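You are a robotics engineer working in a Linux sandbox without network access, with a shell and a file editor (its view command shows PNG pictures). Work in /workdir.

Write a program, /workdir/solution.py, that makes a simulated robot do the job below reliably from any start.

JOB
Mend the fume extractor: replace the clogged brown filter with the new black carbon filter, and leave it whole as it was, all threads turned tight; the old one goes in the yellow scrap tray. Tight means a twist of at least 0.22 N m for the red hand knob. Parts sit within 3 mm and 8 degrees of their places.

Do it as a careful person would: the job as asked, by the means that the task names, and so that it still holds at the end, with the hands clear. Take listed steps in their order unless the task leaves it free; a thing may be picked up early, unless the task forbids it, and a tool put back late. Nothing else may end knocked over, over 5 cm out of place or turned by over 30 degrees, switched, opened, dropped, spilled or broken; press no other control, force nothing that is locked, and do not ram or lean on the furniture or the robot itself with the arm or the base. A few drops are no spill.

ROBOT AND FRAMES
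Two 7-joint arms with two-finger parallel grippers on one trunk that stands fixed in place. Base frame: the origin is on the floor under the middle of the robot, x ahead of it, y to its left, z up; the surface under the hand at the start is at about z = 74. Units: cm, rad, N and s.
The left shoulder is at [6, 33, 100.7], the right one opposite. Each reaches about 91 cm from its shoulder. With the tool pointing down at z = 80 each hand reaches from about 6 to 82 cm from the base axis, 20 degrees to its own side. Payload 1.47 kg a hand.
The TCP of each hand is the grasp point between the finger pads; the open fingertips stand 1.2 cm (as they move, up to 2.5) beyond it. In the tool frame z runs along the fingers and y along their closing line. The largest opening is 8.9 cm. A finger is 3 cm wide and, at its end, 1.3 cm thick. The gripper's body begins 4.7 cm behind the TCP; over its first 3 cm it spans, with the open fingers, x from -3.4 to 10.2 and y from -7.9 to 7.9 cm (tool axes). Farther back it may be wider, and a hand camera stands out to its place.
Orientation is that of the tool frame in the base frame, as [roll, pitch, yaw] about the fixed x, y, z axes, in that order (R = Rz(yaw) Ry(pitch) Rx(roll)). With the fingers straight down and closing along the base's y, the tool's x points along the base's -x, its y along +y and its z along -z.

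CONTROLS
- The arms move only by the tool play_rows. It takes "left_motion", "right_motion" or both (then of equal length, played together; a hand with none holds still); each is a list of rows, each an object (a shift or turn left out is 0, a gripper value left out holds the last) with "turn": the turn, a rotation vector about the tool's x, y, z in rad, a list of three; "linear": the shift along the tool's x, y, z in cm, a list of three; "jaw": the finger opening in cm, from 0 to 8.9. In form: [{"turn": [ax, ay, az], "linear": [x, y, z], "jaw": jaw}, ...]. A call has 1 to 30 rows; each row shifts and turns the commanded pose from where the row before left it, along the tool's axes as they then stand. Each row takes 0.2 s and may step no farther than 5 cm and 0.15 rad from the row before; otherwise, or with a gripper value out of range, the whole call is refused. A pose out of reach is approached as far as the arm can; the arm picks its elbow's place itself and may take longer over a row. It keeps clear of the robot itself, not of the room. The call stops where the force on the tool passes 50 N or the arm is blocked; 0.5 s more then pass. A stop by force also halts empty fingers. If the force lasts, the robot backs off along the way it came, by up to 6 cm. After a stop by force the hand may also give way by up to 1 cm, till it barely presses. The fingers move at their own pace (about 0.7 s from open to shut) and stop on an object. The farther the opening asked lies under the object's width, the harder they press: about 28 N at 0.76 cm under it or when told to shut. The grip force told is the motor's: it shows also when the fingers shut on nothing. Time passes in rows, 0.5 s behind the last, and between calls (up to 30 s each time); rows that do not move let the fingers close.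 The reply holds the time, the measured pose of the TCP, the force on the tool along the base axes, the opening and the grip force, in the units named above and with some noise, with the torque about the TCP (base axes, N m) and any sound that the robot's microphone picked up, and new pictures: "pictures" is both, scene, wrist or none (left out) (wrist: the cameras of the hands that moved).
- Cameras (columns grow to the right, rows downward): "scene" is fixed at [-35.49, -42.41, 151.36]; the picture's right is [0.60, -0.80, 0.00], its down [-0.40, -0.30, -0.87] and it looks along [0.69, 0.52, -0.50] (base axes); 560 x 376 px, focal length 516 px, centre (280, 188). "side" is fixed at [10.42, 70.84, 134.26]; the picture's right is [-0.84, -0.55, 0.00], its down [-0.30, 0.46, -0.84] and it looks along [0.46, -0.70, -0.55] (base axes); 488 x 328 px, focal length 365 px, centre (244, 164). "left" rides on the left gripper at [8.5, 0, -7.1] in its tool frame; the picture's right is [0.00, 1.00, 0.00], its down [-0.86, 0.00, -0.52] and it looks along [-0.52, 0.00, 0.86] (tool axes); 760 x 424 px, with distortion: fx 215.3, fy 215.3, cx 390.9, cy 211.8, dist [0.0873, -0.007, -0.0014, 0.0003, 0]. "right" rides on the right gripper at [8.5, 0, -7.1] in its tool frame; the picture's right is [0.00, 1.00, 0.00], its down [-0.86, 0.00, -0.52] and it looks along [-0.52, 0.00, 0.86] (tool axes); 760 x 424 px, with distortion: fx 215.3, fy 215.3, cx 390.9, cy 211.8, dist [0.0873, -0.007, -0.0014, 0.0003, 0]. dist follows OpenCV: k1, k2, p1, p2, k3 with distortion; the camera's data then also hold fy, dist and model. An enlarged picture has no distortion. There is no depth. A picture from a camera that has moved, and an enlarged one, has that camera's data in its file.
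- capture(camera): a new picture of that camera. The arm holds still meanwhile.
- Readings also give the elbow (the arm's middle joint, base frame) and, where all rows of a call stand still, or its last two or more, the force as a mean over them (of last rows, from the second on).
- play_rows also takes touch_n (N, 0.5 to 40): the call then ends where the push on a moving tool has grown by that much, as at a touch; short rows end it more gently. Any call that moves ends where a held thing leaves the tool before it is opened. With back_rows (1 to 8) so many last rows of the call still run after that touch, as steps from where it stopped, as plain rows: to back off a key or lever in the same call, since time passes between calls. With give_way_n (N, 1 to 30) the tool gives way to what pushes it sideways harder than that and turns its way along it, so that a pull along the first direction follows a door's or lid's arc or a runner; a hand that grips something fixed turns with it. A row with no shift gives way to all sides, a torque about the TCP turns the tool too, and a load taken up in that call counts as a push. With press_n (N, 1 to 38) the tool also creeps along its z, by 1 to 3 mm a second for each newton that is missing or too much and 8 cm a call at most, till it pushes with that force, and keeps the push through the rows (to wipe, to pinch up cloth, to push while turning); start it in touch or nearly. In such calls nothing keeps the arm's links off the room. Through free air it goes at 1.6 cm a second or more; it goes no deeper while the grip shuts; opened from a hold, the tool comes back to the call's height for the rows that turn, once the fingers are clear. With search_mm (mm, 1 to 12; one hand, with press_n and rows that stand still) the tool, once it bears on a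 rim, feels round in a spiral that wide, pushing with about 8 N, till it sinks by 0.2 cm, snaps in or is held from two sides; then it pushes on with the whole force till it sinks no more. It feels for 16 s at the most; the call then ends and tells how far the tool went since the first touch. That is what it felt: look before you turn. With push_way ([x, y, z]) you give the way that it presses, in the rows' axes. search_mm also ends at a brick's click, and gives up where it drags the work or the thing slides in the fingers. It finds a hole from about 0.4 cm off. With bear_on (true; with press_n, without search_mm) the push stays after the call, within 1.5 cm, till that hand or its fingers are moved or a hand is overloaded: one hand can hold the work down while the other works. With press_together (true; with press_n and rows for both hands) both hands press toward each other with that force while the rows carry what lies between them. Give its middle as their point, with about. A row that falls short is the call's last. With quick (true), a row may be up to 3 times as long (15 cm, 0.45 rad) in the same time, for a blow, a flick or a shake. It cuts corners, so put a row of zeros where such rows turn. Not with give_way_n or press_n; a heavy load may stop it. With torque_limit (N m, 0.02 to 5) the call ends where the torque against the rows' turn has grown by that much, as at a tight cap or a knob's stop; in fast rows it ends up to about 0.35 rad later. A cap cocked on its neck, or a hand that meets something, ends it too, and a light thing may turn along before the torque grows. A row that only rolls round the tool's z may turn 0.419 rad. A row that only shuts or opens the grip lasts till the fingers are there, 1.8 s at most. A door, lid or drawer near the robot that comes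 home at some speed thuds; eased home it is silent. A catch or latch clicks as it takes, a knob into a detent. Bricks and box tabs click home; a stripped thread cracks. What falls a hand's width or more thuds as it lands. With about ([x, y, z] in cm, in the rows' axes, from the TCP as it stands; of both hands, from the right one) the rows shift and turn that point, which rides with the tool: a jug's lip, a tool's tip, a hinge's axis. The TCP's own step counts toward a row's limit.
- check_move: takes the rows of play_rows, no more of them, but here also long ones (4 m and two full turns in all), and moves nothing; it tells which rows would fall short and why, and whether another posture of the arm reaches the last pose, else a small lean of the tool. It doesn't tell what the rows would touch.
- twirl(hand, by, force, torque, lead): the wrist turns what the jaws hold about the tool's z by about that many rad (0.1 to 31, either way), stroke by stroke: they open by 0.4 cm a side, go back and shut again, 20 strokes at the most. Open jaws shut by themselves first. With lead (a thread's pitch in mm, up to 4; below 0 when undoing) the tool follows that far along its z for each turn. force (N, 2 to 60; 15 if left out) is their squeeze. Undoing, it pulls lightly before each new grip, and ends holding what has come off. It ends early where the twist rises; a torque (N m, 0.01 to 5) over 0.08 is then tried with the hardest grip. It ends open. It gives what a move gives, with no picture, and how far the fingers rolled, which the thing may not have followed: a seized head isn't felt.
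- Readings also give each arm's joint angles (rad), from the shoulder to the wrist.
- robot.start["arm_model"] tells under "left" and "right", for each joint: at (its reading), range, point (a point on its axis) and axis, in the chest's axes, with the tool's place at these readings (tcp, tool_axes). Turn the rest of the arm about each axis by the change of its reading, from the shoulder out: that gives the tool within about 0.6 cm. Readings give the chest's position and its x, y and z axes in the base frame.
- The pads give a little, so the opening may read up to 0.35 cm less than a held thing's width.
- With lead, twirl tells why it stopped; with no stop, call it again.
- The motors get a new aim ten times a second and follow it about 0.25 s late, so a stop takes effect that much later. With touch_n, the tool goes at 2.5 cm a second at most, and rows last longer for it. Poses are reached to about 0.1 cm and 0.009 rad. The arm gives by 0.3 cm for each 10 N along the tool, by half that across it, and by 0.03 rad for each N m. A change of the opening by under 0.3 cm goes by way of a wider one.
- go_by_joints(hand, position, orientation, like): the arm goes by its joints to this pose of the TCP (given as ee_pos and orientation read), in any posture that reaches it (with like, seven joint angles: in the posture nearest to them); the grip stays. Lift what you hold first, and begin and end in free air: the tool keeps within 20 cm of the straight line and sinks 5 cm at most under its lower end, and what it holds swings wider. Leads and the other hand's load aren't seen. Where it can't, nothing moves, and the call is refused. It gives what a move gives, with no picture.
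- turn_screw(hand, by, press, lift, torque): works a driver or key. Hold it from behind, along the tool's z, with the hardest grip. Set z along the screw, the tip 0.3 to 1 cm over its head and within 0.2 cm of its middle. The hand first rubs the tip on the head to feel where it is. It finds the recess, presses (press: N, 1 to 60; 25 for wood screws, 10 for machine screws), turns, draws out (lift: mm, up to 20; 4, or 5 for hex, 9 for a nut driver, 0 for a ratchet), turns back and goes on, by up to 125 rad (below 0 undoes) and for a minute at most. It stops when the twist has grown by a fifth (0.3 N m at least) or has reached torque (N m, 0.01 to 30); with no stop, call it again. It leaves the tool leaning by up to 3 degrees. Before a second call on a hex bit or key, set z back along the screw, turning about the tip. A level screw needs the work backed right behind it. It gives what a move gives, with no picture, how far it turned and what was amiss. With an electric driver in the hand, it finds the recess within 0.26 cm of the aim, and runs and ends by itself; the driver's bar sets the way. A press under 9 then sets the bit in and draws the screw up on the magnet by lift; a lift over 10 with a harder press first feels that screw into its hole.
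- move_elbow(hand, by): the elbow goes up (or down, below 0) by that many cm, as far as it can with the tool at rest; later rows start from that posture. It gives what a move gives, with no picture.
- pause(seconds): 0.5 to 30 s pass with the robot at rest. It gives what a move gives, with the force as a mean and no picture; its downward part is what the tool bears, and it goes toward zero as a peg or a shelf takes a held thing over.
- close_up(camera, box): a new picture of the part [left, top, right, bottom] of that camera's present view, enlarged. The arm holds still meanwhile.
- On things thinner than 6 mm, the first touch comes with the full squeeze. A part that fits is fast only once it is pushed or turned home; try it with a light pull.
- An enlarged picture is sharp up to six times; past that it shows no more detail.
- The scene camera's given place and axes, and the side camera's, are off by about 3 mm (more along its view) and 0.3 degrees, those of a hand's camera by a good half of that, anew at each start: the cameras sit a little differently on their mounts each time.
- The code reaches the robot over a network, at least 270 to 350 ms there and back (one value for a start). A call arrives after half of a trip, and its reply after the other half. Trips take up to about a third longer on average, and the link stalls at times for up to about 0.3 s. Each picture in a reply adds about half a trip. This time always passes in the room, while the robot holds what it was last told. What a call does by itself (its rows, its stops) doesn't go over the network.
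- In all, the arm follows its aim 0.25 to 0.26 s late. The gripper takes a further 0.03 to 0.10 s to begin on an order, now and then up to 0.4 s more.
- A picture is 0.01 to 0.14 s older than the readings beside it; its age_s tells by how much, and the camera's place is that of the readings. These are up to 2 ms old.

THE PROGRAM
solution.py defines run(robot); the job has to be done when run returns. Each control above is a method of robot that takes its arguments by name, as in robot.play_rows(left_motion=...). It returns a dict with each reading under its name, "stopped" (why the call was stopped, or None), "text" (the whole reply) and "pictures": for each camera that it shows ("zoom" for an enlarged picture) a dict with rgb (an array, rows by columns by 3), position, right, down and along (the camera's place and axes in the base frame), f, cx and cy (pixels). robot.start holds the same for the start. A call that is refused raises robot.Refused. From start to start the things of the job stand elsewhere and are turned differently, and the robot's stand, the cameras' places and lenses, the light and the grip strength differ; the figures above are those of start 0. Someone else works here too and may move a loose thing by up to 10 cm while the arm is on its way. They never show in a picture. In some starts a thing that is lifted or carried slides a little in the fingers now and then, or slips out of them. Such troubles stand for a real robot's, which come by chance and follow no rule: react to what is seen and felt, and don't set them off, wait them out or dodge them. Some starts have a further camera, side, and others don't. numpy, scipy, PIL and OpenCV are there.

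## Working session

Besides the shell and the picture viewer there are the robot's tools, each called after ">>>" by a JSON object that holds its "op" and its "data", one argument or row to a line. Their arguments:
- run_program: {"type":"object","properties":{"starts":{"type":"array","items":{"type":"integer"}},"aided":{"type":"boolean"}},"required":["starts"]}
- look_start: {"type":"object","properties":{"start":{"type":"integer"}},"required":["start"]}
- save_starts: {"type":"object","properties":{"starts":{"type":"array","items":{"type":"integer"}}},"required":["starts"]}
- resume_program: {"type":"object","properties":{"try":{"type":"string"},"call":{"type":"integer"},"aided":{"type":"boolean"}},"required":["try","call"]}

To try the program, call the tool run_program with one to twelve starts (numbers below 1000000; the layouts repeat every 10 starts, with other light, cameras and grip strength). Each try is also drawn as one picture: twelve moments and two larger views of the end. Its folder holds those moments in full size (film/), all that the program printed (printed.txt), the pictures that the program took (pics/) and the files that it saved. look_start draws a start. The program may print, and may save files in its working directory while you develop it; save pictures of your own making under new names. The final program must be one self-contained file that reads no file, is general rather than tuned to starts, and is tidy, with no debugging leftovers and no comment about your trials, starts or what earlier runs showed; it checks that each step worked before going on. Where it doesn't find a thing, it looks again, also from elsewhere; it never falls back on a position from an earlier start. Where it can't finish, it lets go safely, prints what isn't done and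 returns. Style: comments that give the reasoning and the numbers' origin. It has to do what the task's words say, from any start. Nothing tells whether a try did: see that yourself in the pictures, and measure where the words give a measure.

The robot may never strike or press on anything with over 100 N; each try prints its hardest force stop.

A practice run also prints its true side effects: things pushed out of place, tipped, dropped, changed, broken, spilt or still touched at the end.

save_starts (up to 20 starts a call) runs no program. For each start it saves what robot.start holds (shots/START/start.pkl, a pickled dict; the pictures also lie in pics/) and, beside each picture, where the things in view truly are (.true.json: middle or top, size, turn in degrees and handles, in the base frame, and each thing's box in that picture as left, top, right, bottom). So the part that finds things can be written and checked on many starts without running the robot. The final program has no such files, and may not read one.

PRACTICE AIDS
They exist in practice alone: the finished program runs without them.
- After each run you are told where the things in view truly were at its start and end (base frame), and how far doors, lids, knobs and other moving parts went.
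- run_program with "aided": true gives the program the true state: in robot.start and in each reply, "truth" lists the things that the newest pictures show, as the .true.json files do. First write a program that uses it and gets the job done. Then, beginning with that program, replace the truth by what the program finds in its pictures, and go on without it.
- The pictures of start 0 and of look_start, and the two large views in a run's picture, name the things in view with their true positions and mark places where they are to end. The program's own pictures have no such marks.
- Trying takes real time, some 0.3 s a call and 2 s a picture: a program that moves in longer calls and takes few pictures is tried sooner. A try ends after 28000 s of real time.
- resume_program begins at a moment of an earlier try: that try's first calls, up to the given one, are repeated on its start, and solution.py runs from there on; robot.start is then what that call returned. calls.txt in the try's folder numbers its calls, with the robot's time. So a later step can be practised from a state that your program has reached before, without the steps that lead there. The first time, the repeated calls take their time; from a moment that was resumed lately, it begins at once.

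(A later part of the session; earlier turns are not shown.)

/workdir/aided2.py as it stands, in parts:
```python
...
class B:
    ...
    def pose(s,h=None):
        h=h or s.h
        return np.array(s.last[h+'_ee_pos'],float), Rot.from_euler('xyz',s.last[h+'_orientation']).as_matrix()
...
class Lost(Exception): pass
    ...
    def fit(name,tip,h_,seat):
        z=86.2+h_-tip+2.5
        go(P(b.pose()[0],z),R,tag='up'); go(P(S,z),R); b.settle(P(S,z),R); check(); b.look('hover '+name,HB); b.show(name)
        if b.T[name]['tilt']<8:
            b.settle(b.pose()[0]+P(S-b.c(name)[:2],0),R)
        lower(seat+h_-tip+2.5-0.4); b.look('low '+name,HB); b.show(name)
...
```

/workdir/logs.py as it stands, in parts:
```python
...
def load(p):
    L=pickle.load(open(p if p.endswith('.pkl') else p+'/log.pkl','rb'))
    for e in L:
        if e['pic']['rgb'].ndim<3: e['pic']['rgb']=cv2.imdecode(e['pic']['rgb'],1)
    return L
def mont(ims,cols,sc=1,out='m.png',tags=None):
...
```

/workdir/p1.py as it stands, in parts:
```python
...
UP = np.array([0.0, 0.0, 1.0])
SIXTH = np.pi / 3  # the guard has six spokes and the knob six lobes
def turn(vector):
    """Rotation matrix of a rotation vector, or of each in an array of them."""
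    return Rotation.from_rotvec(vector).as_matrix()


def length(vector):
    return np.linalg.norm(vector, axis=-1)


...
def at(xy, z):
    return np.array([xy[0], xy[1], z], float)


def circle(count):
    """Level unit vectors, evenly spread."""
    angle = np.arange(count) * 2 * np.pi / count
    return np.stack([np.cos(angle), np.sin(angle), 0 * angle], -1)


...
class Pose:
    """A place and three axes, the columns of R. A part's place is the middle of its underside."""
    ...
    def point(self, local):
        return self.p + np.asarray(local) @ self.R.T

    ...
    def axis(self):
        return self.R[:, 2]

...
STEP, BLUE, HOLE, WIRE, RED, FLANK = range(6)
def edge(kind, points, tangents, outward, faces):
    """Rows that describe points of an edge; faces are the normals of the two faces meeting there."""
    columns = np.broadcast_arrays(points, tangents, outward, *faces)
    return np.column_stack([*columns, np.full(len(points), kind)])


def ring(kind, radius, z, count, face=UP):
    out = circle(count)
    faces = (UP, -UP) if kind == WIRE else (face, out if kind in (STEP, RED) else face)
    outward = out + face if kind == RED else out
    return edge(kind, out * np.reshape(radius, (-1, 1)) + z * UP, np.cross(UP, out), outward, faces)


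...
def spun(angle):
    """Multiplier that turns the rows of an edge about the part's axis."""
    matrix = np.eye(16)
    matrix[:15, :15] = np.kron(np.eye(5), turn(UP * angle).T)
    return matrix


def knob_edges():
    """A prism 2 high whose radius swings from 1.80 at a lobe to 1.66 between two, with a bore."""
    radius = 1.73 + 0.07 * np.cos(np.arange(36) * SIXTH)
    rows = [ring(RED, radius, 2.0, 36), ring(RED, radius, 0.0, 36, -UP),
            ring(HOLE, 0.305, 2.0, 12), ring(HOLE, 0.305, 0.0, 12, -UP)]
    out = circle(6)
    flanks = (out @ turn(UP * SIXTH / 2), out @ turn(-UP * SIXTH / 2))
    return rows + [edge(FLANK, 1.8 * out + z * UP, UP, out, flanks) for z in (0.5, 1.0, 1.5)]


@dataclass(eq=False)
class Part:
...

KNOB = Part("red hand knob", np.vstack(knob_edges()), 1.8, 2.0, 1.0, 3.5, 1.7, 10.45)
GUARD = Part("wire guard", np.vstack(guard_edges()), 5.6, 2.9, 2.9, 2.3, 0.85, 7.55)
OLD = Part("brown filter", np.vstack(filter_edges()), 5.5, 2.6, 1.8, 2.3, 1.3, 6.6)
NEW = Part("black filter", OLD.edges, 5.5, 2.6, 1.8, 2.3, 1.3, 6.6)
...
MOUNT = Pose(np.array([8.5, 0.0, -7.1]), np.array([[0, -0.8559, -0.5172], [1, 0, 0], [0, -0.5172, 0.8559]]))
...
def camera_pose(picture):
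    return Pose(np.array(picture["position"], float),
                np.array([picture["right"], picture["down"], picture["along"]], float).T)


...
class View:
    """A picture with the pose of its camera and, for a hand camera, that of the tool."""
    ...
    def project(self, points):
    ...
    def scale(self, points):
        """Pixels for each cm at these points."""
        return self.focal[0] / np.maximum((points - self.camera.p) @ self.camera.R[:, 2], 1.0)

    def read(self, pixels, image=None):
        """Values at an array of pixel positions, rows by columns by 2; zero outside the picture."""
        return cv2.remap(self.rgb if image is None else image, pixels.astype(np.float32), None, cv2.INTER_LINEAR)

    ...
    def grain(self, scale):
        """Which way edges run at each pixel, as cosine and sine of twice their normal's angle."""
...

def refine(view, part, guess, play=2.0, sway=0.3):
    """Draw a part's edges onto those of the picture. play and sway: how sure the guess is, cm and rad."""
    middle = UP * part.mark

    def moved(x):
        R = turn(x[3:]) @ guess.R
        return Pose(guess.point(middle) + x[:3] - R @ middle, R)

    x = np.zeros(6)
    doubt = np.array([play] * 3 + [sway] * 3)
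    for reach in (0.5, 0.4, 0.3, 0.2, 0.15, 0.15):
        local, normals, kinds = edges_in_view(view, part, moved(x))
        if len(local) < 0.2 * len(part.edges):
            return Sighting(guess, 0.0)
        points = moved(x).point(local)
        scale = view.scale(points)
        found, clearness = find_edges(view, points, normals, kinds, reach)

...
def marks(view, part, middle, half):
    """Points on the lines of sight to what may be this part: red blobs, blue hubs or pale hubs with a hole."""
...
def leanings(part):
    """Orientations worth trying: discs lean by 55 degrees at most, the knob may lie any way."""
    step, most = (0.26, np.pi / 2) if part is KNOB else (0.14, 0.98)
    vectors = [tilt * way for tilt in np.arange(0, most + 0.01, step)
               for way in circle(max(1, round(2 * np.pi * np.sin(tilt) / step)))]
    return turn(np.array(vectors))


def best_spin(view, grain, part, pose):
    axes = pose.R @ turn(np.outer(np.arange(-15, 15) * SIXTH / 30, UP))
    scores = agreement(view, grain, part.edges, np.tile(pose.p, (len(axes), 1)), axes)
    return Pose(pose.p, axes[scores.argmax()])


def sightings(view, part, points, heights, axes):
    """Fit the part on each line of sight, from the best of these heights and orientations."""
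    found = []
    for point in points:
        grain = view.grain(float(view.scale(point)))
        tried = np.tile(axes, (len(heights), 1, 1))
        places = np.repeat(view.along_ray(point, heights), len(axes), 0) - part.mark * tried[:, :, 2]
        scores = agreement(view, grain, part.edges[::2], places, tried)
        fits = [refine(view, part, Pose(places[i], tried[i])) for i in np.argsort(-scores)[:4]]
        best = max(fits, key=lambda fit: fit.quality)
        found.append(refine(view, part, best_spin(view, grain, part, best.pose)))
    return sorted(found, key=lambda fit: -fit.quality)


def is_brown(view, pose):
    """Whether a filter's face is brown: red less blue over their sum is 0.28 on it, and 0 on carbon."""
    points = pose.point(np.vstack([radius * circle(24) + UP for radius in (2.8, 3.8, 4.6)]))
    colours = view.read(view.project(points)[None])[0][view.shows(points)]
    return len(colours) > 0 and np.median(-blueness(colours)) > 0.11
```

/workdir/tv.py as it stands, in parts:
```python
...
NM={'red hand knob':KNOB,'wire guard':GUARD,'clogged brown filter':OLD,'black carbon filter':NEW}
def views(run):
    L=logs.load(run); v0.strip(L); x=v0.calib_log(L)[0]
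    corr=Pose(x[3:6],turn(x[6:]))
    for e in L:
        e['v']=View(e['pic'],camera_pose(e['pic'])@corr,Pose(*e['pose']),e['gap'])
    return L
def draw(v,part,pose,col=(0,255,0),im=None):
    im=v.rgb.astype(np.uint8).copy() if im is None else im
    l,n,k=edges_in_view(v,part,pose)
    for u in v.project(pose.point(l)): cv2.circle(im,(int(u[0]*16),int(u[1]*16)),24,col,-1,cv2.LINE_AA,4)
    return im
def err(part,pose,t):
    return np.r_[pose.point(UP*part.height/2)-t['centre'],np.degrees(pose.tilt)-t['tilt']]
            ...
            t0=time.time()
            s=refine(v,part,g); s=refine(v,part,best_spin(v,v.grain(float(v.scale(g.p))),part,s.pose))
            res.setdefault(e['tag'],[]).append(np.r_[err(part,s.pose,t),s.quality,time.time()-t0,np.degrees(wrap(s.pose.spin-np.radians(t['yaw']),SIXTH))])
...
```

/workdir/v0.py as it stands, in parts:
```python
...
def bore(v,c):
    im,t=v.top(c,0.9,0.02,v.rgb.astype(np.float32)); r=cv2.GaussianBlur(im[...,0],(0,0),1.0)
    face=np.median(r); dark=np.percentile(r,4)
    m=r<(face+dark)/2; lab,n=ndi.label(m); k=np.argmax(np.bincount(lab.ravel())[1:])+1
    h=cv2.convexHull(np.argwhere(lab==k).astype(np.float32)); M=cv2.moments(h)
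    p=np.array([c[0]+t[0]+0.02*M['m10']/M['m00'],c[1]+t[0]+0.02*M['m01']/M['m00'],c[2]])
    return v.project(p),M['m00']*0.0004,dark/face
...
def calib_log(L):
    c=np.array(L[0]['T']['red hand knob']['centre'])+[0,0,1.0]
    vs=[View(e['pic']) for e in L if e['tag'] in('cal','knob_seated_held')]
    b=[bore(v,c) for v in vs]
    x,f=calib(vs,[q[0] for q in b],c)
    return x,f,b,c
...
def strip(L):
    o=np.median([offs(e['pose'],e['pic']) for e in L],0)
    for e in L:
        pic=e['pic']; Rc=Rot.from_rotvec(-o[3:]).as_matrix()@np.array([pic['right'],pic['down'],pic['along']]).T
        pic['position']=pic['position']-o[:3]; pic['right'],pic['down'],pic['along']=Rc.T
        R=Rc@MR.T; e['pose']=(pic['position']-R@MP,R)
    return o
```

View /workdir/m.png

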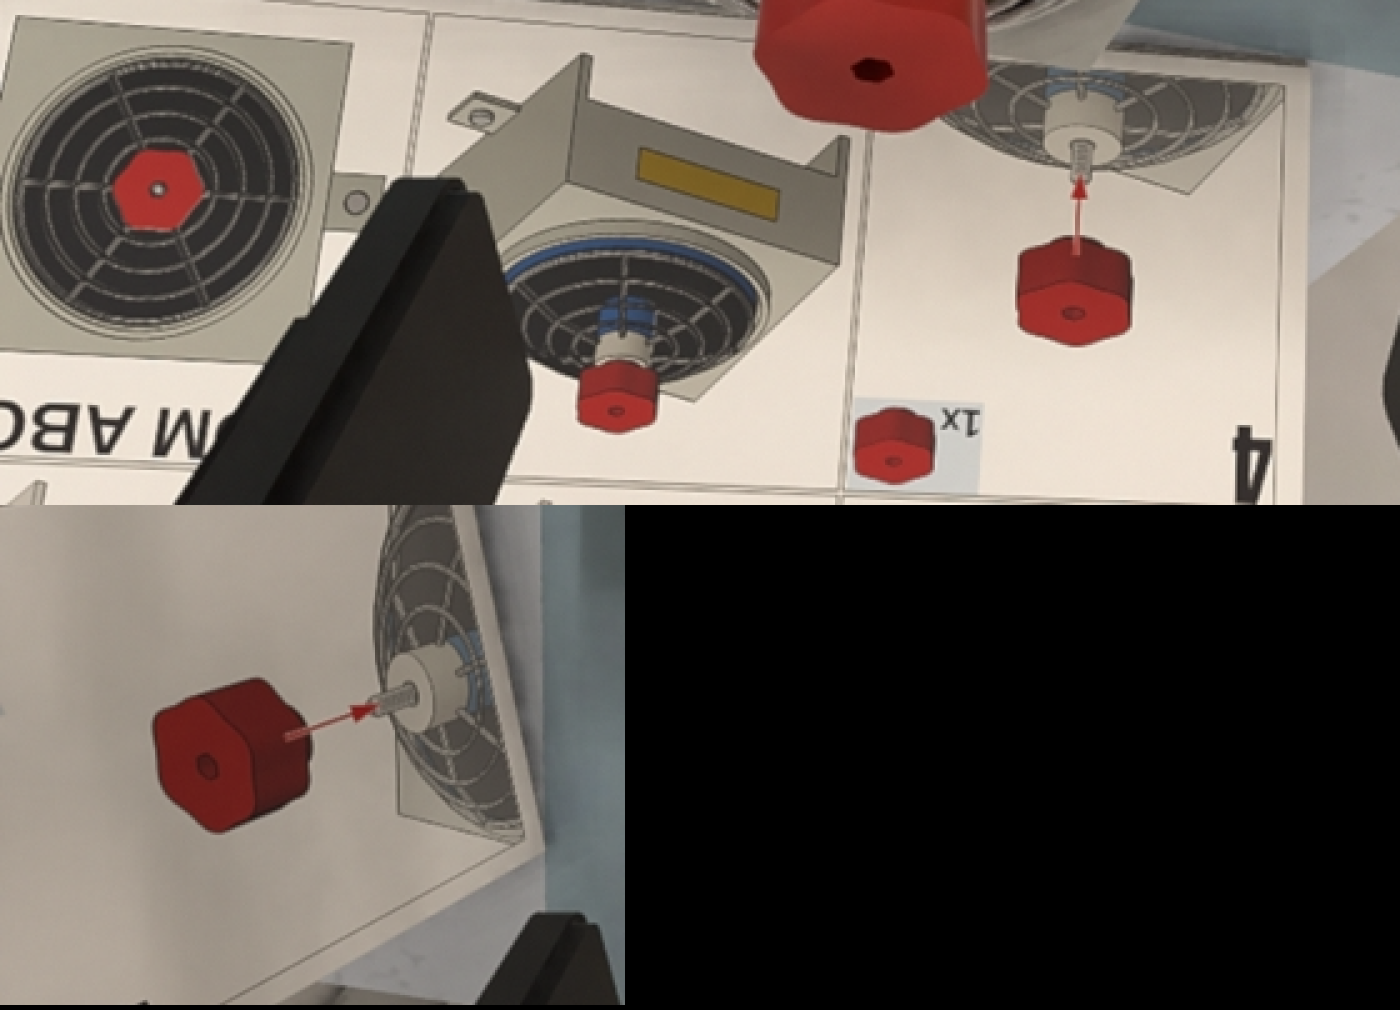

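```bash
cd /workdir; python3 - <<'EOF'
s=open('p1.py').read()
a=s.index('def knob_edges():'); b=s.index('@dataclass(eq=False)')
s=s[:a]+'''def knob_edges():
    """A body whose radius swings from 1.80 at a lobe to 1.62 between two, on a round boss, with a bore."""
    radius = 1.71 + 0.09 * np.cos(np.arange(36) * SIXTH)
    rows = [ring(RED, radius, 2.0, 36), ring(RED, radius, 0.6, 36, -UP),
            ring(HOLE, 0.305, 2.0, 12), ring(HOLE, 0.305, 0.0, 12, -UP)]
    out = circle(6)
    flanks = (out @ turn(UP * SIXTH / 2), out @ turn(-UP * SIXTH / 2))
    return rows + [edge(FLANK, 1.8 * out + z * UP, UP, out, flanks) for z in (0.95, 1.3, 1.65)]


'''+s[b:]
s=s.replace('np.vstack(knob_edges()), 1.8, 2.0, 1.0, 3.5','np.vstack(knob_edges()), 1.8, 2.0, 1.3, 3.5')
s=s.replace('''def sightings(view, part, points, heights, axes):
    """Fit the part on each line of sight, from the best of these heights and orientations."""''','''def track(view, part, guess):
    """Fit a part that should lie within about 0.5 cm of the guess, however it is spun."""
    rough = refine(view, part, guess).pose
    return refine(view, part, best_spin(view, view.grain(float(view.scale(guess.p))), part, rough))


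def sightings(view, part, points, heights, axes, mark=None):
    """Fit the part on each line of sight, from the best of these heights and orientations."""
    mark = part.mark if mark is None else mark''').replace('len(axes), 0) - part.mark * tried','len(axes), 0) - mark * tried')
open('p1.py','w').write(s)
EOF
cat > t4.py <<'EOF'
from tv import *
# calibration from the model fit, and survey detection
def calibrate(vs,knob):
    pixels=[v.project(track(v,KNOB,knob).pose.point(2*UP)) for v in vs]
    def misses(x):
        out=[]
        for v,px in zip(vs,pixels):
            v.camera=v.tool@MOUNT@Pose(x[3:6],turn(x[6:])); out.append((v.project(x[:3])-px)/0.4)
        return np.concatenate(out+[x[3:6]/0.2,x[6:]/0.003])
    r=least_squares(misses,np.r_[knob.point(2*UP),np.zeros(6)],x_scale=[1]*6+[.02]*3)
    return r.x,r.fun
np.set_printoptions(precision=3)
for run in sorted(glob.glob('runs/007_*')):
    L=logs.load(run); v0.strip(L); x0=v0.calib_log(L)[0]
    c=np.array(L[0]['T']['red hand knob']['centre'])
    for tags in (('cal',),('cal','knob_seated_held')):
        vs=[View(e['pic'],camera_pose(e['pic']),Pose(*e['pose']),e['gap']) for e in L if e['tag'] in tags]
        x,f=calibrate(vs,Pose(c-UP))
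        print(run[-2:],len(vs),x[:3]-c-UP,x[3:]-x0[3:],'v0',x0[:3]-c-UP,'res %.2f'%np.abs(f[:-6]).max())
EOF
python3 t4.py
```

```text
20 6 [ 0.002 -0.012 -0.035] [-0.029 -0.038  0.091 -0.001  0.002  0.001] v0 [-0.003 -0.019  0.014] res 1.03
20 7 [-0.003 -0.016 -0.007] [-0.002 -0.005  0.014  0.     0.     0.   ] v0 [-0.003 -0.019  0.014] res 1.13
21 6 [-0.003 -0.013 -0.001] [ 0.013 -0.02   0.035  0.    -0.001 -0.001] v0 [-0.004 -0.013  0.047] res 0.84
21 7 [-0.003 -0.013  0.001] [ 0.009 -0.018  0.03   0.    -0.    -0.   ] v0 [-0.004 -0.013  0.047] res 0.81
22 6 [ 0.01  -0.012  0.038] [ 0.045 -0.021  0.015 -0.    -0.003 -0.001] v0 [ 0.009 -0.007  0.071] res 0.80
22 7 [ 0.01  -0.005  0.032] [-0.004 -0.016  0.023  0.     0.     0.001] v0 [ 0.009 -0.007  0.071] res 1.64
23 6 [-0.007 -0.001 -0.098] [-0.015 -0.007  0.013  0.001  0.001  0.001] v0 [-0.008 -0.006 -0.067] res 1.03
23 7 [-0.007 -0.004 -0.095] [ 0.009 -0.012  0.012  0.    -0.001 -0.   ] v0 [-0.008 -0.006 -0.067] res 1.10
24 6 [-0.019 -0.02   0.237] [-0.021 -0.13   0.079 -0.017  0.001 -0.002] v0 [ 0.007 -0.011  0.046] res 5.98
24 7 [-0.032 -0.016  0.31 ] [-0.025 -0.034 -0.152 -0.013  0.    -0.002] v0 [ 0.007 -0.011  0.046] res 6.83
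25 6 [ 0.006 -0.009 -0.096] [-0.001 -0.022  0.048  0.     0.     0.001] v0 [ 0.007 -0.012 -0.056] res 0.88
25 7 [ 0.005 -0.009 -0.093] [-0.002 -0.019  0.041  0.     0.     0.001] v0 [ 0.007 -0.012 -0.056] res 0.88
26 6 [ 0.01   0.    -0.071] [ 0.018 -0.009  0.021  0.001 -0.001 -0.   ] v0 [ 0.008 -0.002 -0.024] res 1.01
26 7 [ 0.011  0.003 -0.081] [-0.002 -0.017  0.043  0.001 -0.     0.   ] v0 [ 0.008 -0.002 -0.024] res 1.03
27 6 [ 0.005 -0.017 -0.059] [-0.026 -0.041  0.067 -0.     0.002  0.001] v0 [ 0.002 -0.022 -0.005] res 0.55
27 7 [ 0.003 -0.02  -0.05 ] [ 0.004 -0.017  0.027  0.    -0.    -0.001] v0 [ 0.002 -0.022 -0.005] res 0.63
28 6 [-0.005 -0.023 -0.104] [ 0.046  0.021 -0.027  0.001 -0.003 -0.002] v0 [-0.002 -0.018 -0.11 ] res 0.80
28 7 [-0.004 -0.017 -0.111] [ 0.002 -0.     0.001  0.    -0.    -0.   ] v0 [-0.002 -0.018 -0.11 ] res 1.17
29 6 [ 0.    -0.006  0.046] [-0.021  0.021 -0.054  0.001  0.001  0.   ] v0 [ 0.006 -0.011  0.037] res 1.15
29 7 [ 0.004 -0.011  0.02 ] [ 0.007 -0.009  0.023 -0.    -0.    -0.001] v0 [ 0.006 -0.011  0.037] res 1.59
```

```bash
cd /workdir; cat > t5.py <<'EOF'
from tv import *
L=logs.load('runs/007_start24'); v0.strip(L)
c=np.array(L[0]['T']['red hand knob']['centre']); ims=[]
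for e in L:
    if e['tag']!='cal': continue
    v=View(e['pic'],camera_pose(e['pic']),Pose(*e['pose']),e['gap'])
    s=track(v,KNOB,Pose(c-UP)); print(s.quality,err(KNOB,s.pose,e['T']['red hand knob']),np.degrees(s.pose.spin))
    ims.append(draw(v,KNOB,s.pose)[100:400,230:530])
    for a in (0,20,40):
        s=refine(v,KNOB,Pose(c-UP,turn(UP*np.radians(a)))); print('    ',a,round(s.quality,2),err(KNOB,s.pose,e['T']['red hand knob']),round(np.degrees(s.pose.spin)))
logs.mont(ims,3,1.5)
EOF
python3 t5.py
```

```text
0.927536231884058 [ 0.2  -0.    0.16  0.26] 24.827877943792963
     0 0.87 [0.24 0.01 0.08 1.39] 22
     20 0.66 [ 0.02  0.03  0.53 27.09] 27
     40 0.68 [ 0.04  0.03  0.47 25.91] 31
0.9285714285714286 [ 0.02 -0.11  0.31  1.28] 23.046944421914574
     0 0.51 [-0.17 -0.47 -0.23  7.67] -5
     20 0.93 [ 0.03 -0.11  0.32  1.17] 23
     40 0.99 [ 0.04 -0.16  0.23  0.27] 35
0.9857142857142858 [-0.17 -0.04  0.18  0.46] 27.400954057312482
     0 0.44 [-0.11 -0.04  0.21  2.1 ] 7
     20 0.99 [-0.17 -0.04  0.18  0.48] 27
     40 0.99 [-0.17 -0.03  0.18  0.45] 28
0.9264705882352942 [ 0.02 -0.18  0.21  1.09] -26.719240233630057
     0 0.93 [ 0.01 -0.18  0.2   0.91] -25
     20 0.91 [ 0.02 -0.18  0.21  0.88] 33
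     40 0.91 [ 0.02 -0.18  0.21  1.23] 34
0.971830985915493 [ 0.18 -0.04  0.18  0.44] 29.102351410742816
     0 0.58 [0.22 0.03 0.15 4.27] 7
     20 0.97 [ 0.19 -0.04  0.18  0.42] 29
     40 0.97 [ 0.18 -0.04  0.18  0.46] 29
0.7 [-0.08  0.06  0.92 18.86] -34.743672060020586
     0 0.3 [-0.06  0.09  0.66 12.66] 0
     20 0.42 [ 0.11 -0.04  0.5  16.76] 15
     40 0.56 [-0.14  0.05  1.04 18.09] 30
```

View /workdir/m.png

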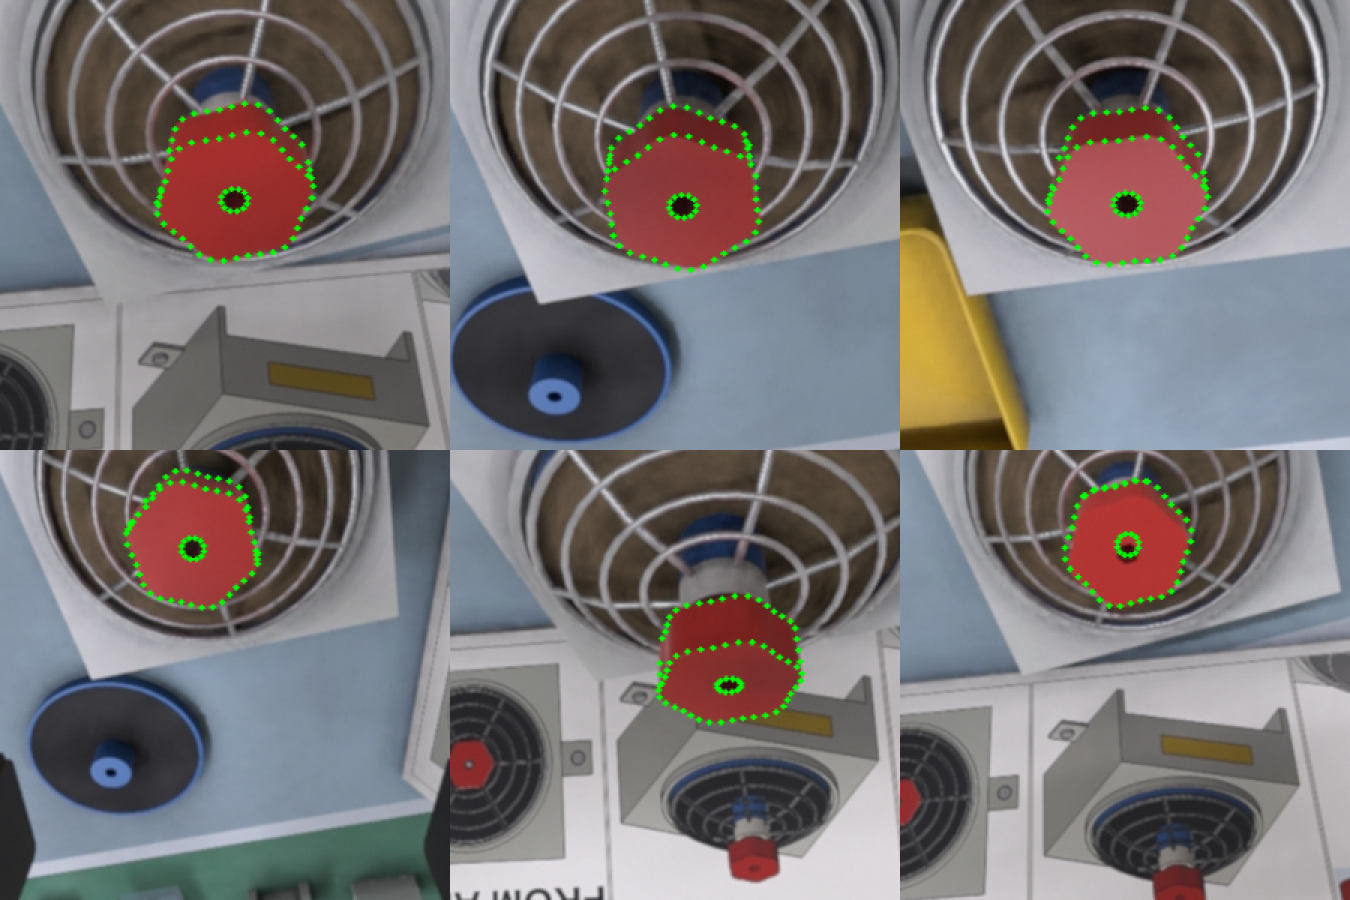

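```bash
cd /workdir; python3 - <<'EOF'
s=open('p1.py').read()
s=s.replace('''def refine(view, part, guess, play=2.0, sway=0.3):
    """Draw a part's edges onto those of the picture. play and sway: how sure the guess is, cm and rad."""''','''def refine(view, part, guess, sway=0.3):
    """Draw a part's edges onto those of the picture; sway is the doubt about the guess's axis."""''')
s=s.replace('R = turn(x[3:]) @ guess.R','R = guess.R @ turn(x[3:])')
s=s.replace('doubt = np.array([play] * 3 + [sway] * 3)','doubt = np.array([2.0, 2.0, 2.0, sway, sway, 1.0])')
s=s.replace('''    rough = refine(view, part, guess).pose
    return refine(view, part, best_spin(view, view.grain(float(view.scale(guess.p))), part, rough))
''','''    # The axis is held at first: free from the outset, the small knob can settle at a false slant.
    rough = refine(view, part, guess, 0.01).pose
    rough = best_spin(view, view.grain(float(view.scale(guess.p))), part, rough)
    return refine(view, part, refine(view, part, Pose(rough.p, rough.R), 0.01).pose)
'''.replace('Pose(rough.p, rough.R)','rough'))
s=s.replace('''        fits = [refine(view, part, Pose(places[i], tried[i])) for i in np.argsort(-scores)[:4]]
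        best = max(fits, key=lambda fit: fit.quality)
        found.append(refine(view, part, best_spin(view, grain, part, best.pose)))
''','''        fits = [track(view, part, Pose(places[i], tried[i]), grain) for i in np.argsort(-scores)[:3]]
        found.append(max(fits, key=lambda fit: fit.quality))
''')
s=s.replace('def track(view, part, guess):','def track(view, part, guess, grain=None):')
s=s.replace('''    rough = best_spin(view, view.grain(float(view.scale(guess.p))), part, rough)
''','''    grain = view.grain(float(view.scale(guess.p))) if grain is None else grain
    rough = best_spin(view, grain, part, rough)
''')
open('p1.py','w').write(s)
t=open('tv.py').read()
t=t.replace("s=refine(v,part,g); s=refine(v,part,best_spin(v,v.grain(float(v.scale(g.p))),part,s.pose))","s=track(v,part,g)")
open('tv.py','w').write(t)
EOF
python3 t4.py | grep ' 6 ' | cut -c1-30,100-; python3 tv.py | grep -E 'knob|high|above'
cat > t6.py <<'EOF'
from tv import *
for run in sorted(glob.glob('runs/007_*')):
    L=views(run); S=np.array(L[0]['T']['red hand knob']['centre'])
    for e in L:
        if not (e['tag'].startswith(('over1','lostover','lostabove','lostzoom'))): continue
        v=e['v']
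        for nm in ('red hand knob','wire guard','black carbon filter','clogged brown filter'):
            part=NM[nm]; t0=time.time()
            m=marks(v,part,at(S+[-7,0,0],74+part.mark),28)
            f=sightings(v,part,m,74+part.mark+np.arange(-0.5,11,1.0),leanings(part))
            t=e['T'][nm]
            print(run[-2:],e['tag'][:9],nm[:8],len(m),'%.1fs'%(time.time()-t0),' | '.join('%.2f %s%s'%(x.quality,err(part,x.pose,t).round(1) if length(err(part,x.pose,t)[:3])<3 else 'other z%.0f t%.0f'%(x.pose.p[2],np.degrees(x.pose.tilt)),'B' if part in(OLD,NEW) and is_brown(v,x.pose) else '') for x in f[:3]))
EOF
python3 t6.py
```

```text
20 6 [ 0.003 -0.012 -0.043] [-es 1.00
21 6 [-0.003 -0.013 -0.001] [ es 0.78
22 6 [ 0.013 -0.01   0.021] [ es 0.78
23 6 [-0.007 -0.001 -0.099] [-es 1.03
24 6 [ 0.009 -0.011  0.029] [-es 1.53
25 6 [ 0.008 -0.008 -0.109] [-es 0.96
26 6 [ 0.01   0.    -0.073] [ es 1.03
27 6 [ 0.005 -0.017 -0.064] [-es 0.53
28 6 [-0.005 -0.023 -0.108] [ es 0.77
29 6 [ 0.003 -0.005  0.031] [-es 1.21
above black carbon filter    9 mean [0.19 0.   0.1  0.14] max [2.15 0.06 0.18 0.26] q [0.99 1.  ] t 0.17 spin [-27.  28.]
high black carbon filter     9 mean [ 0.07 -0.01 -0.26  0.35] max [0.17 0.09 0.43 0.73] q [0.93 0.98] t 0.20 spin [-26.   7.]
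above clogged brown filter   10 mean [-0.05 -0.01  0.13  0.12] max [0.09 0.03 0.2  0.22] q [0.95 0.96] t 0.16 spin [-22.  20.]
high clogged brown filter    10 mean [-0.01 -0.    0.    0.45] max [0.05 0.02 0.1  0.59] q [0.97 0.99] t 0.20 spin [-28.  28.]
lostabove clogged brown filter 1 mean [ 0.04  0.01 -0.1   0.79] max [0.04 0.01 0.1  0.79] q [1. 1.] t 0.20 spin [23. 23.]
above red hand knob          8 mean [ 0.04  0.01 -0.01  0.73] max [0.09 0.04 0.14 2.16] q [0.93 0.99] t 0.17 spin [-5.  7.]
held red hand knob           18 mean [ 0.04  0.   -0.02  0.32] max [0.13 0.09 0.14 1.01] q [0.87 0.9 ] t 0.17 spin [-3.  3.]
high red hand knob           8 mean [ 0.12 -0.   -0.05  7.46] max [ 0.17  0.11  0.2  11.4 ] q [0.81 0.89] t 0.19 spin [-4.  5.]
hover red hand knob          8 mean [-0.02 -0.02  0.03  0.09] max [0.28 0.09 0.25 0.93] q [0.49 0.82] t 0.15 spin [-4. 24.]
low red hand knob            8 mean [-0.58  0.18  0.46  2.88] max [ 4.91  1.51  4.17 18.52] q [0.24 0.67] t 0.17 spin [-5. 22.]
open red hand knob           8 mean [0.03 0.01 0.01 0.34] max [0.05 0.06 0.1  0.49] q [1. 1.] t 0.16 spin [-3.  2.]
put red hand knob            10 mean [0.04 0.01 0.01 0.43] max [0.09 0.06 0.08 0.7 ] q [0.97 1.  ] t 0.16 spin [-4.  5.]
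above wire guard             19 mean [ 0.02 -0.01  0.03  0.16] max [0.11 0.07 0.14 0.54] q [0.85 0.89] t 0.20 spin [-1.  0.]
high wire guard              19 mean [-0.01  0.01  0.08  0.49] max [0.07 0.05 0.17 1.34] q [0.73 0.85] t 0.22 spin [-0.  1.]
20 over1 red hand 2 0.9s 0.74 [ 0.3  0.3 -1.1 10.3] | 0.00 other z75 t89
20 over1 wire gua 8 5.6s 0.89 [ 0.  -0.1 -0.1  0.7] | 0.43 other z78 t41 | 0.41 other z78 t57
20 over1 black ca 2 1.3s 1.00 [-0.  -0.  -0.3  0.9] | 1.00 other z74 t1B
20 over1 clogged  2 1.4s 1.00 other z74 t1 | 1.00 [-0.   0.4 -0.6  1.3]B
21 over1 red hand 2 1.2s 1.00 [ 0.2  0.   0.4 13.1] | 0.83 other z62 t55
21 over1 wire gua 8 5.3s 0.66 [-0.2  0.1  0.4  1.6] | 0.43 other z80 t48 | 0.43 other z85 t11
21 over1 black ca 2 1.2s 1.00 [ 0.  -0.3 -0.6  0.6] | 1.00 other z74 t2B
21 over1 clogged  2 1.1s 1.00 other z73 t1 | 1.00 [ 0.1  0.1 -0.1  1.6]B
22 lostover  red hand 1 0.7s 0.94 [ 0.2  0.2 -0.1 11.9]
22 lostover  wire gua 8 5.0s 0.85 [0.1 0.1 0.1 0.5] | 0.41 other z77 t57 | 0.35 other z78 t40
22 lostover  black ca 2 1.2s 1.00 [ 0.1  0.  -0.2  1.5] | 0.95 other z75 t17B
22 lostover  clogged  2 1.4s 1.00 other z74 t2 | 0.95 [ 0.2  0.3 -0.5  2. ]B
22 lostabove red hand 1 0.7s 0.62 other z71 t28
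22 lostabove wire gua 8 5.0s 0.74 [-0.1  0.1  0.1  0.4] | 0.48 other z87 t57 | 0.43 other z84 t56
22 lostabove black ca 1 0.8s 1.00 other z76 t16B
22 lostabove clogged  1 0.8s 1.00 [ 0.   0.  -0.1  0.7]B
22 lostzoom  red hand 1 0.5s 0.67 other z72 t26
22 lostzoom  wire gua 8 3.8s 0.53 other z73 t60 | 0.38 other z77 t47 | 0.35 other z86 t28
22 lostzoom  black ca 1 0.6s 1.00 other z76 t15B
22 lostzoom  clogged  1 0.7s 1.00 [-0.1 -0.   0.3  0.4]B
23 over1 red hand 1 0.6s 0.96 [ 0.2  0.1 -0.6 12. ]
23 over1 wire gua 8 5.1s 0.80 [-0.  -0.   0.1  0.7] | 0.37 other z74 t12 | 0.32 other z75 t35
23 over1 black ca 2 1.0s 1.00 [ 0.1 -0.1 -0.6  0.9] | 1.00 other z74 t1B
23 over1 clogged  2 1.2s 1.00 other z73 t1 | 1.00 [ 0.1  0.4 -0.8  1.4]B
24 over1 red hand 2 1.1s 1.00 [ 0.3  0.   0.1 13.5] | 0.83 other z64 t53
24 over1 wire gua 8 5.5s 0.59 [ 0.4 -0.2  0.1  9.7] | 0.38 other z84 t10 | 0.29 [-1.  -1.5  1.8 31.3]
24 over1 black ca 2 1.3s 0.98 other z74 t2B | 0.97 [ 0.2 -0.4 -0.9  0.6]
24 over1 clogged  2 1.3s 0.98 [ 0.   0.2 -0.3  1.8]B | 0.97 other z73 t1
25 over1 red hand 3 1.7s 0.94 [ 0.2  0.1  0.1 13.6] | 0.82 other z62 t44 | 0.74 other z77 t49
25 over1 wire gua 8 5.8s 0.79 [0.  0.1 0.  0.4] | 0.32 other z77 t57 | 0.32 other z78 t45
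25 over1 black ca 2 1.3s 1.00 [ 0.1 -0.  -0.6  1.1] | 1.00 other z74 t1B
25 over1 clogged  2 1.3s 1.00 other z73 t1 | 1.00 [ 0.   0.4 -0.7  1.2]B
26 over1 red hand 2 0.7s 0.88 [ 0.3  0.2 -0.5 15.2] | 0.00 other z80 t89
26 over1 wire gua 8 5.5s 0.77 [ 0.1 -0.  -0.2  1.3] | 0.28 other z76 t17 | 0.28 other z75 t57
26 over1 black ca 2 1.4s 0.98 other z73 t1B | 0.88 [ 0.1 -0.1 -0.8  1.6]
26 over1 clogged  2 1.1s 0.98 [ 0.1  0.5 -1.   1.3]B | 0.88 other z73 t2
27 over1 red hand 1 0.5s 0.97 [ 1.3 -1.  -2.2  8.5]
27 over1 wire gua 8 5.2s 0.66 [ 0.1  0.  -0.   0.4] | 0.33 other z85 t9 | 0.29 other z71 t47
27 over1 black ca 2 1.2s 0.99 other z74 t2B | 0.91 [ 0.1 -0.2 -0.9  1.5]
27 over1 clogged  2 1.4s 0.99 [ 0.1  0.1 -0.4  1.8]B | 0.91 other z73 t1
28 over1 red hand 2 0.6s 1.00 [ 0.1  0.1  0.  11.3] | 0.00 other z74 t15
28 over1 wire gua 8 4.9s 0.71 [-0.4  0.4  0.3  7. ] | 0.44 other z81 t56 | 0.42 other z84 t58
28 over1 black ca 2 0.9s 1.00 [ 0.  -0.  -0.5  1.3] | 1.00 other z74 t2B
28 over1 clogged  2 1.3s 1.00 other z74 t1 | 1.00 [-0.   0.1 -0.2  1.5]B
29 over1 red hand 2 1.1s 1.00 [ 0.2  0.   0.2 14.8] | 0.83 other z63 t50
29 over1 wire gua 8 4.9s 0.83 [ 0.  -0.   0.1  0.8] | 0.41 other z74 t59 | 0.40 other z85 t10
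29 over1 black ca 2 1.3s 1.00 [ 0.2 -0.4 -0.7  0.5] | 1.00 other z74 t1B
29 over1 clogged  2 1.1s 1.00 other z73 t1 | 1.00 [ 0.   0.2 -0.2  1.5]B
```

```bash
cd /workdir; cat > t7.py <<'EOF'
from tv import *
rng=np.random.default_rng(0); ims=[];tags=[]
for run in sorted(glob.glob('runs/007_*')):
    for e in views(run):
        if e['tag'] not in('hover red hand knob','low red hand knob','screw'): continue
        t=e['T']['red hand knob']; v=e['v']; part=KNOB
        g=Pose(np.array(t['centre'])-UP+rng.normal(0,0.15,3),turn(UP*np.radians(t['yaw'])))
        s=refine(v,part,refine(v,part,g,.01).pose); s2=track(v,part,g)
        print(run[-2:],e['tag'][:5],err(part,s.pose,t),round(s.quality,2),'|',err(part,s2.pose,t),round(s2.quality,2),t['tilt'])
        if min(s.quality,s2.quality)<0.7: ims.append(draw(v,part,s.pose)[100:400,230:530]); tags.append(run[-2:]+e['tag'])
logs.mont(ims[:10],5,1.1,tags=tags)
EOF
python3 t7.py
```

```text
20 hover [0.04 0.02 0.02 0.47] 0.86 | [0.04 0.02 0.02 0.47] 0.86 1
20 low r [ 0.04 -0.   -0.04  0.6 ] 0.86 | [ 0.04 -0.   -0.04  0.6 ] 0.86 0
20 screw [ 0.05 -0.01  0.02  0.06] 1.0 | [ 0.05 -0.01  0.02  0.05] 1.0 0
20 screw [ 0.04 -0.03  0.04  0.04] 1.0 | [ 0.04 -0.03  0.04  0.04] 1.0 0
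20 screw [ 0.04 -0.01  0.1   1.77] 0.89 | [0.06 0.03 0.05 0.27] 0.94 0
21 hover [ 0.02 -0.06  0.02  0.16] 0.89 | [ 0.02 -0.06  0.02  0.16] 0.89 0
21 low r [ 0.05 -0.03 -0.03  0.27] 0.87 | [ 0.05 -0.03 -0.03  0.27] 0.87 0
21 screw [0.04 0.02 0.06 0.41] 0.96 | [0.04 0.02 0.06 0.41] 0.96 0
21 screw [0.04 0.01 0.01 0.35] 0.94 | [0.04 0.01 0.01 0.35] 0.94 0
21 screw [-0.03  0.04  0.1   0.43] 1.0 | [-0.03  0.04  0.1   0.43] 1.0 0
23 hover [-0.02  0.04 -0.07 -0.25] 0.9 | [-0.02  0.04 -0.07 -0.26] 0.9 1
23 low r [ 0.02  0.   -0.11  0.67] 0.87 | [ 0.02  0.   -0.11  0.67] 0.87 0
23 screw [ 0.01 -0.01 -0.06  0.23] 0.99 | [ 0.01 -0.01 -0.06  0.23] 0.99 0
23 screw [ 0.03 -0.01 -0.    0.26] 0.97 | [ 0.03 -0.01 -0.    0.26] 0.97 0
23 screw [ 0.01  0.   -0.    0.2 ] 0.94 | [ 0.01  0.   -0.    0.2 ] 0.94 0
24 hover [ 0.08 -0.01  0.05 -0.59] 0.86 | [ 0.08 -0.01  0.05 -0.6 ] 0.86 1
24 low r [ 0.04 -0.03 -0.02  0.45] 0.87 | [ 0.04 -0.03 -0.02  0.46] 0.87 0
24 screw [0.04 0.02 0.06 0.45] 0.9 | [0.04 0.02 0.06 0.45] 0.9 0
24 screw [0.02 0.01 0.01 0.28] 0.96 | [0.02 0.01 0.01 0.28] 0.96 0
24 screw [-0.03  0.02  0.1   0.63] 1.0 | [-0.03  0.02  0.1   0.63] 1.0 0
26 hover [ 0.07  0.01 -0.09  0.82] 0.87 | [ 0.07  0.01 -0.09  0.83] 0.87 0
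26 low r [ 0.02  0.09 -0.11  0.57] 0.84 | [ 0.02  0.09 -0.11  0.57] 0.84 0
26 screw [ 0.07 -0.03 -0.07  0.41] 0.99 | [ 0.07 -0.03 -0.07  0.42] 0.99 0
26 screw [ 0.05 -0.03 -0.11  0.36] 0.97 | [ 0.05 -0.03 -0.11  0.36] 0.97 0
26 screw [-0.03 -0.01  0.01  0.42] 0.97 | [-0.03 -0.01  0.    0.42] 0.97 0
27 hover [ 0.08  0.03 -0.05 -0.18] 0.84 | [ 0.08  0.03 -0.05 -0.18] 0.84 1
27 low r [ 0.08 -0.03 -0.14  0.7 ] 0.86 | [ 0.08 -0.03 -0.14  0.7 ] 0.86 0
27 screw [ 0.08  0.06 -0.08  0.41] 0.91 | [ 0.08  0.06 -0.08  0.41] 0.91 0
27 screw [ 0.07  0.06 -0.13  0.33] 0.87 | [ 0.07  0.06 -0.13  0.34] 0.87 0
27 screw [-0.09 -0.03 -0.02  0.5 ] 0.97 | [-0.09 -0.03 -0.02  0.5 ] 0.97 0
28 hover [-0.04 -0.06 -0.06  0.05] 0.87 | [-0.04 -0.06 -0.06  0.05] 0.87 1
28 low r [ 0.04 -0.01 -0.15  0.5 ] 0.86 | [ 0.04 -0.01 -0.15  0.5 ] 0.86 0
28 screw [ 0.03  0.   -0.07  0.25] 0.93 | [ 0.03  0.   -0.07  0.25] 0.93 0
28 screw [ 0.03 -0.   -0.14  0.28] 0.91 | [ 0.03 -0.   -0.14  0.28] 0.91 0
28 screw [-0.03  0.02 -0.05  0.27] 0.99 | [-0.03  0.02 -0.05  0.27] 0.99 0
29 hover [-0.34  0.06  0.32  0.67] 0.5 | [-0.05 -0.    0.08  0.12] 0.86 1
29 low r [ 0.04 -0.05  0.    0.45] 0.83 | [ 0.04 -0.05  0.    0.45] 0.83 0
29 screw [0.05 0.01 0.07 0.3 ] 0.89 | [0.05 0.01 0.07 0.3 ] 0.89 0
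29 screw [ 0.04 -0.    0.03  0.48] 0.93 | [ 0.04 -0.    0.03  0.48] 0.93 0
29 screw [-0.02 -0.    0.11  0.43] 1.0 | [-0.08 -0.02  0.06  1.11] 0.94 0
```

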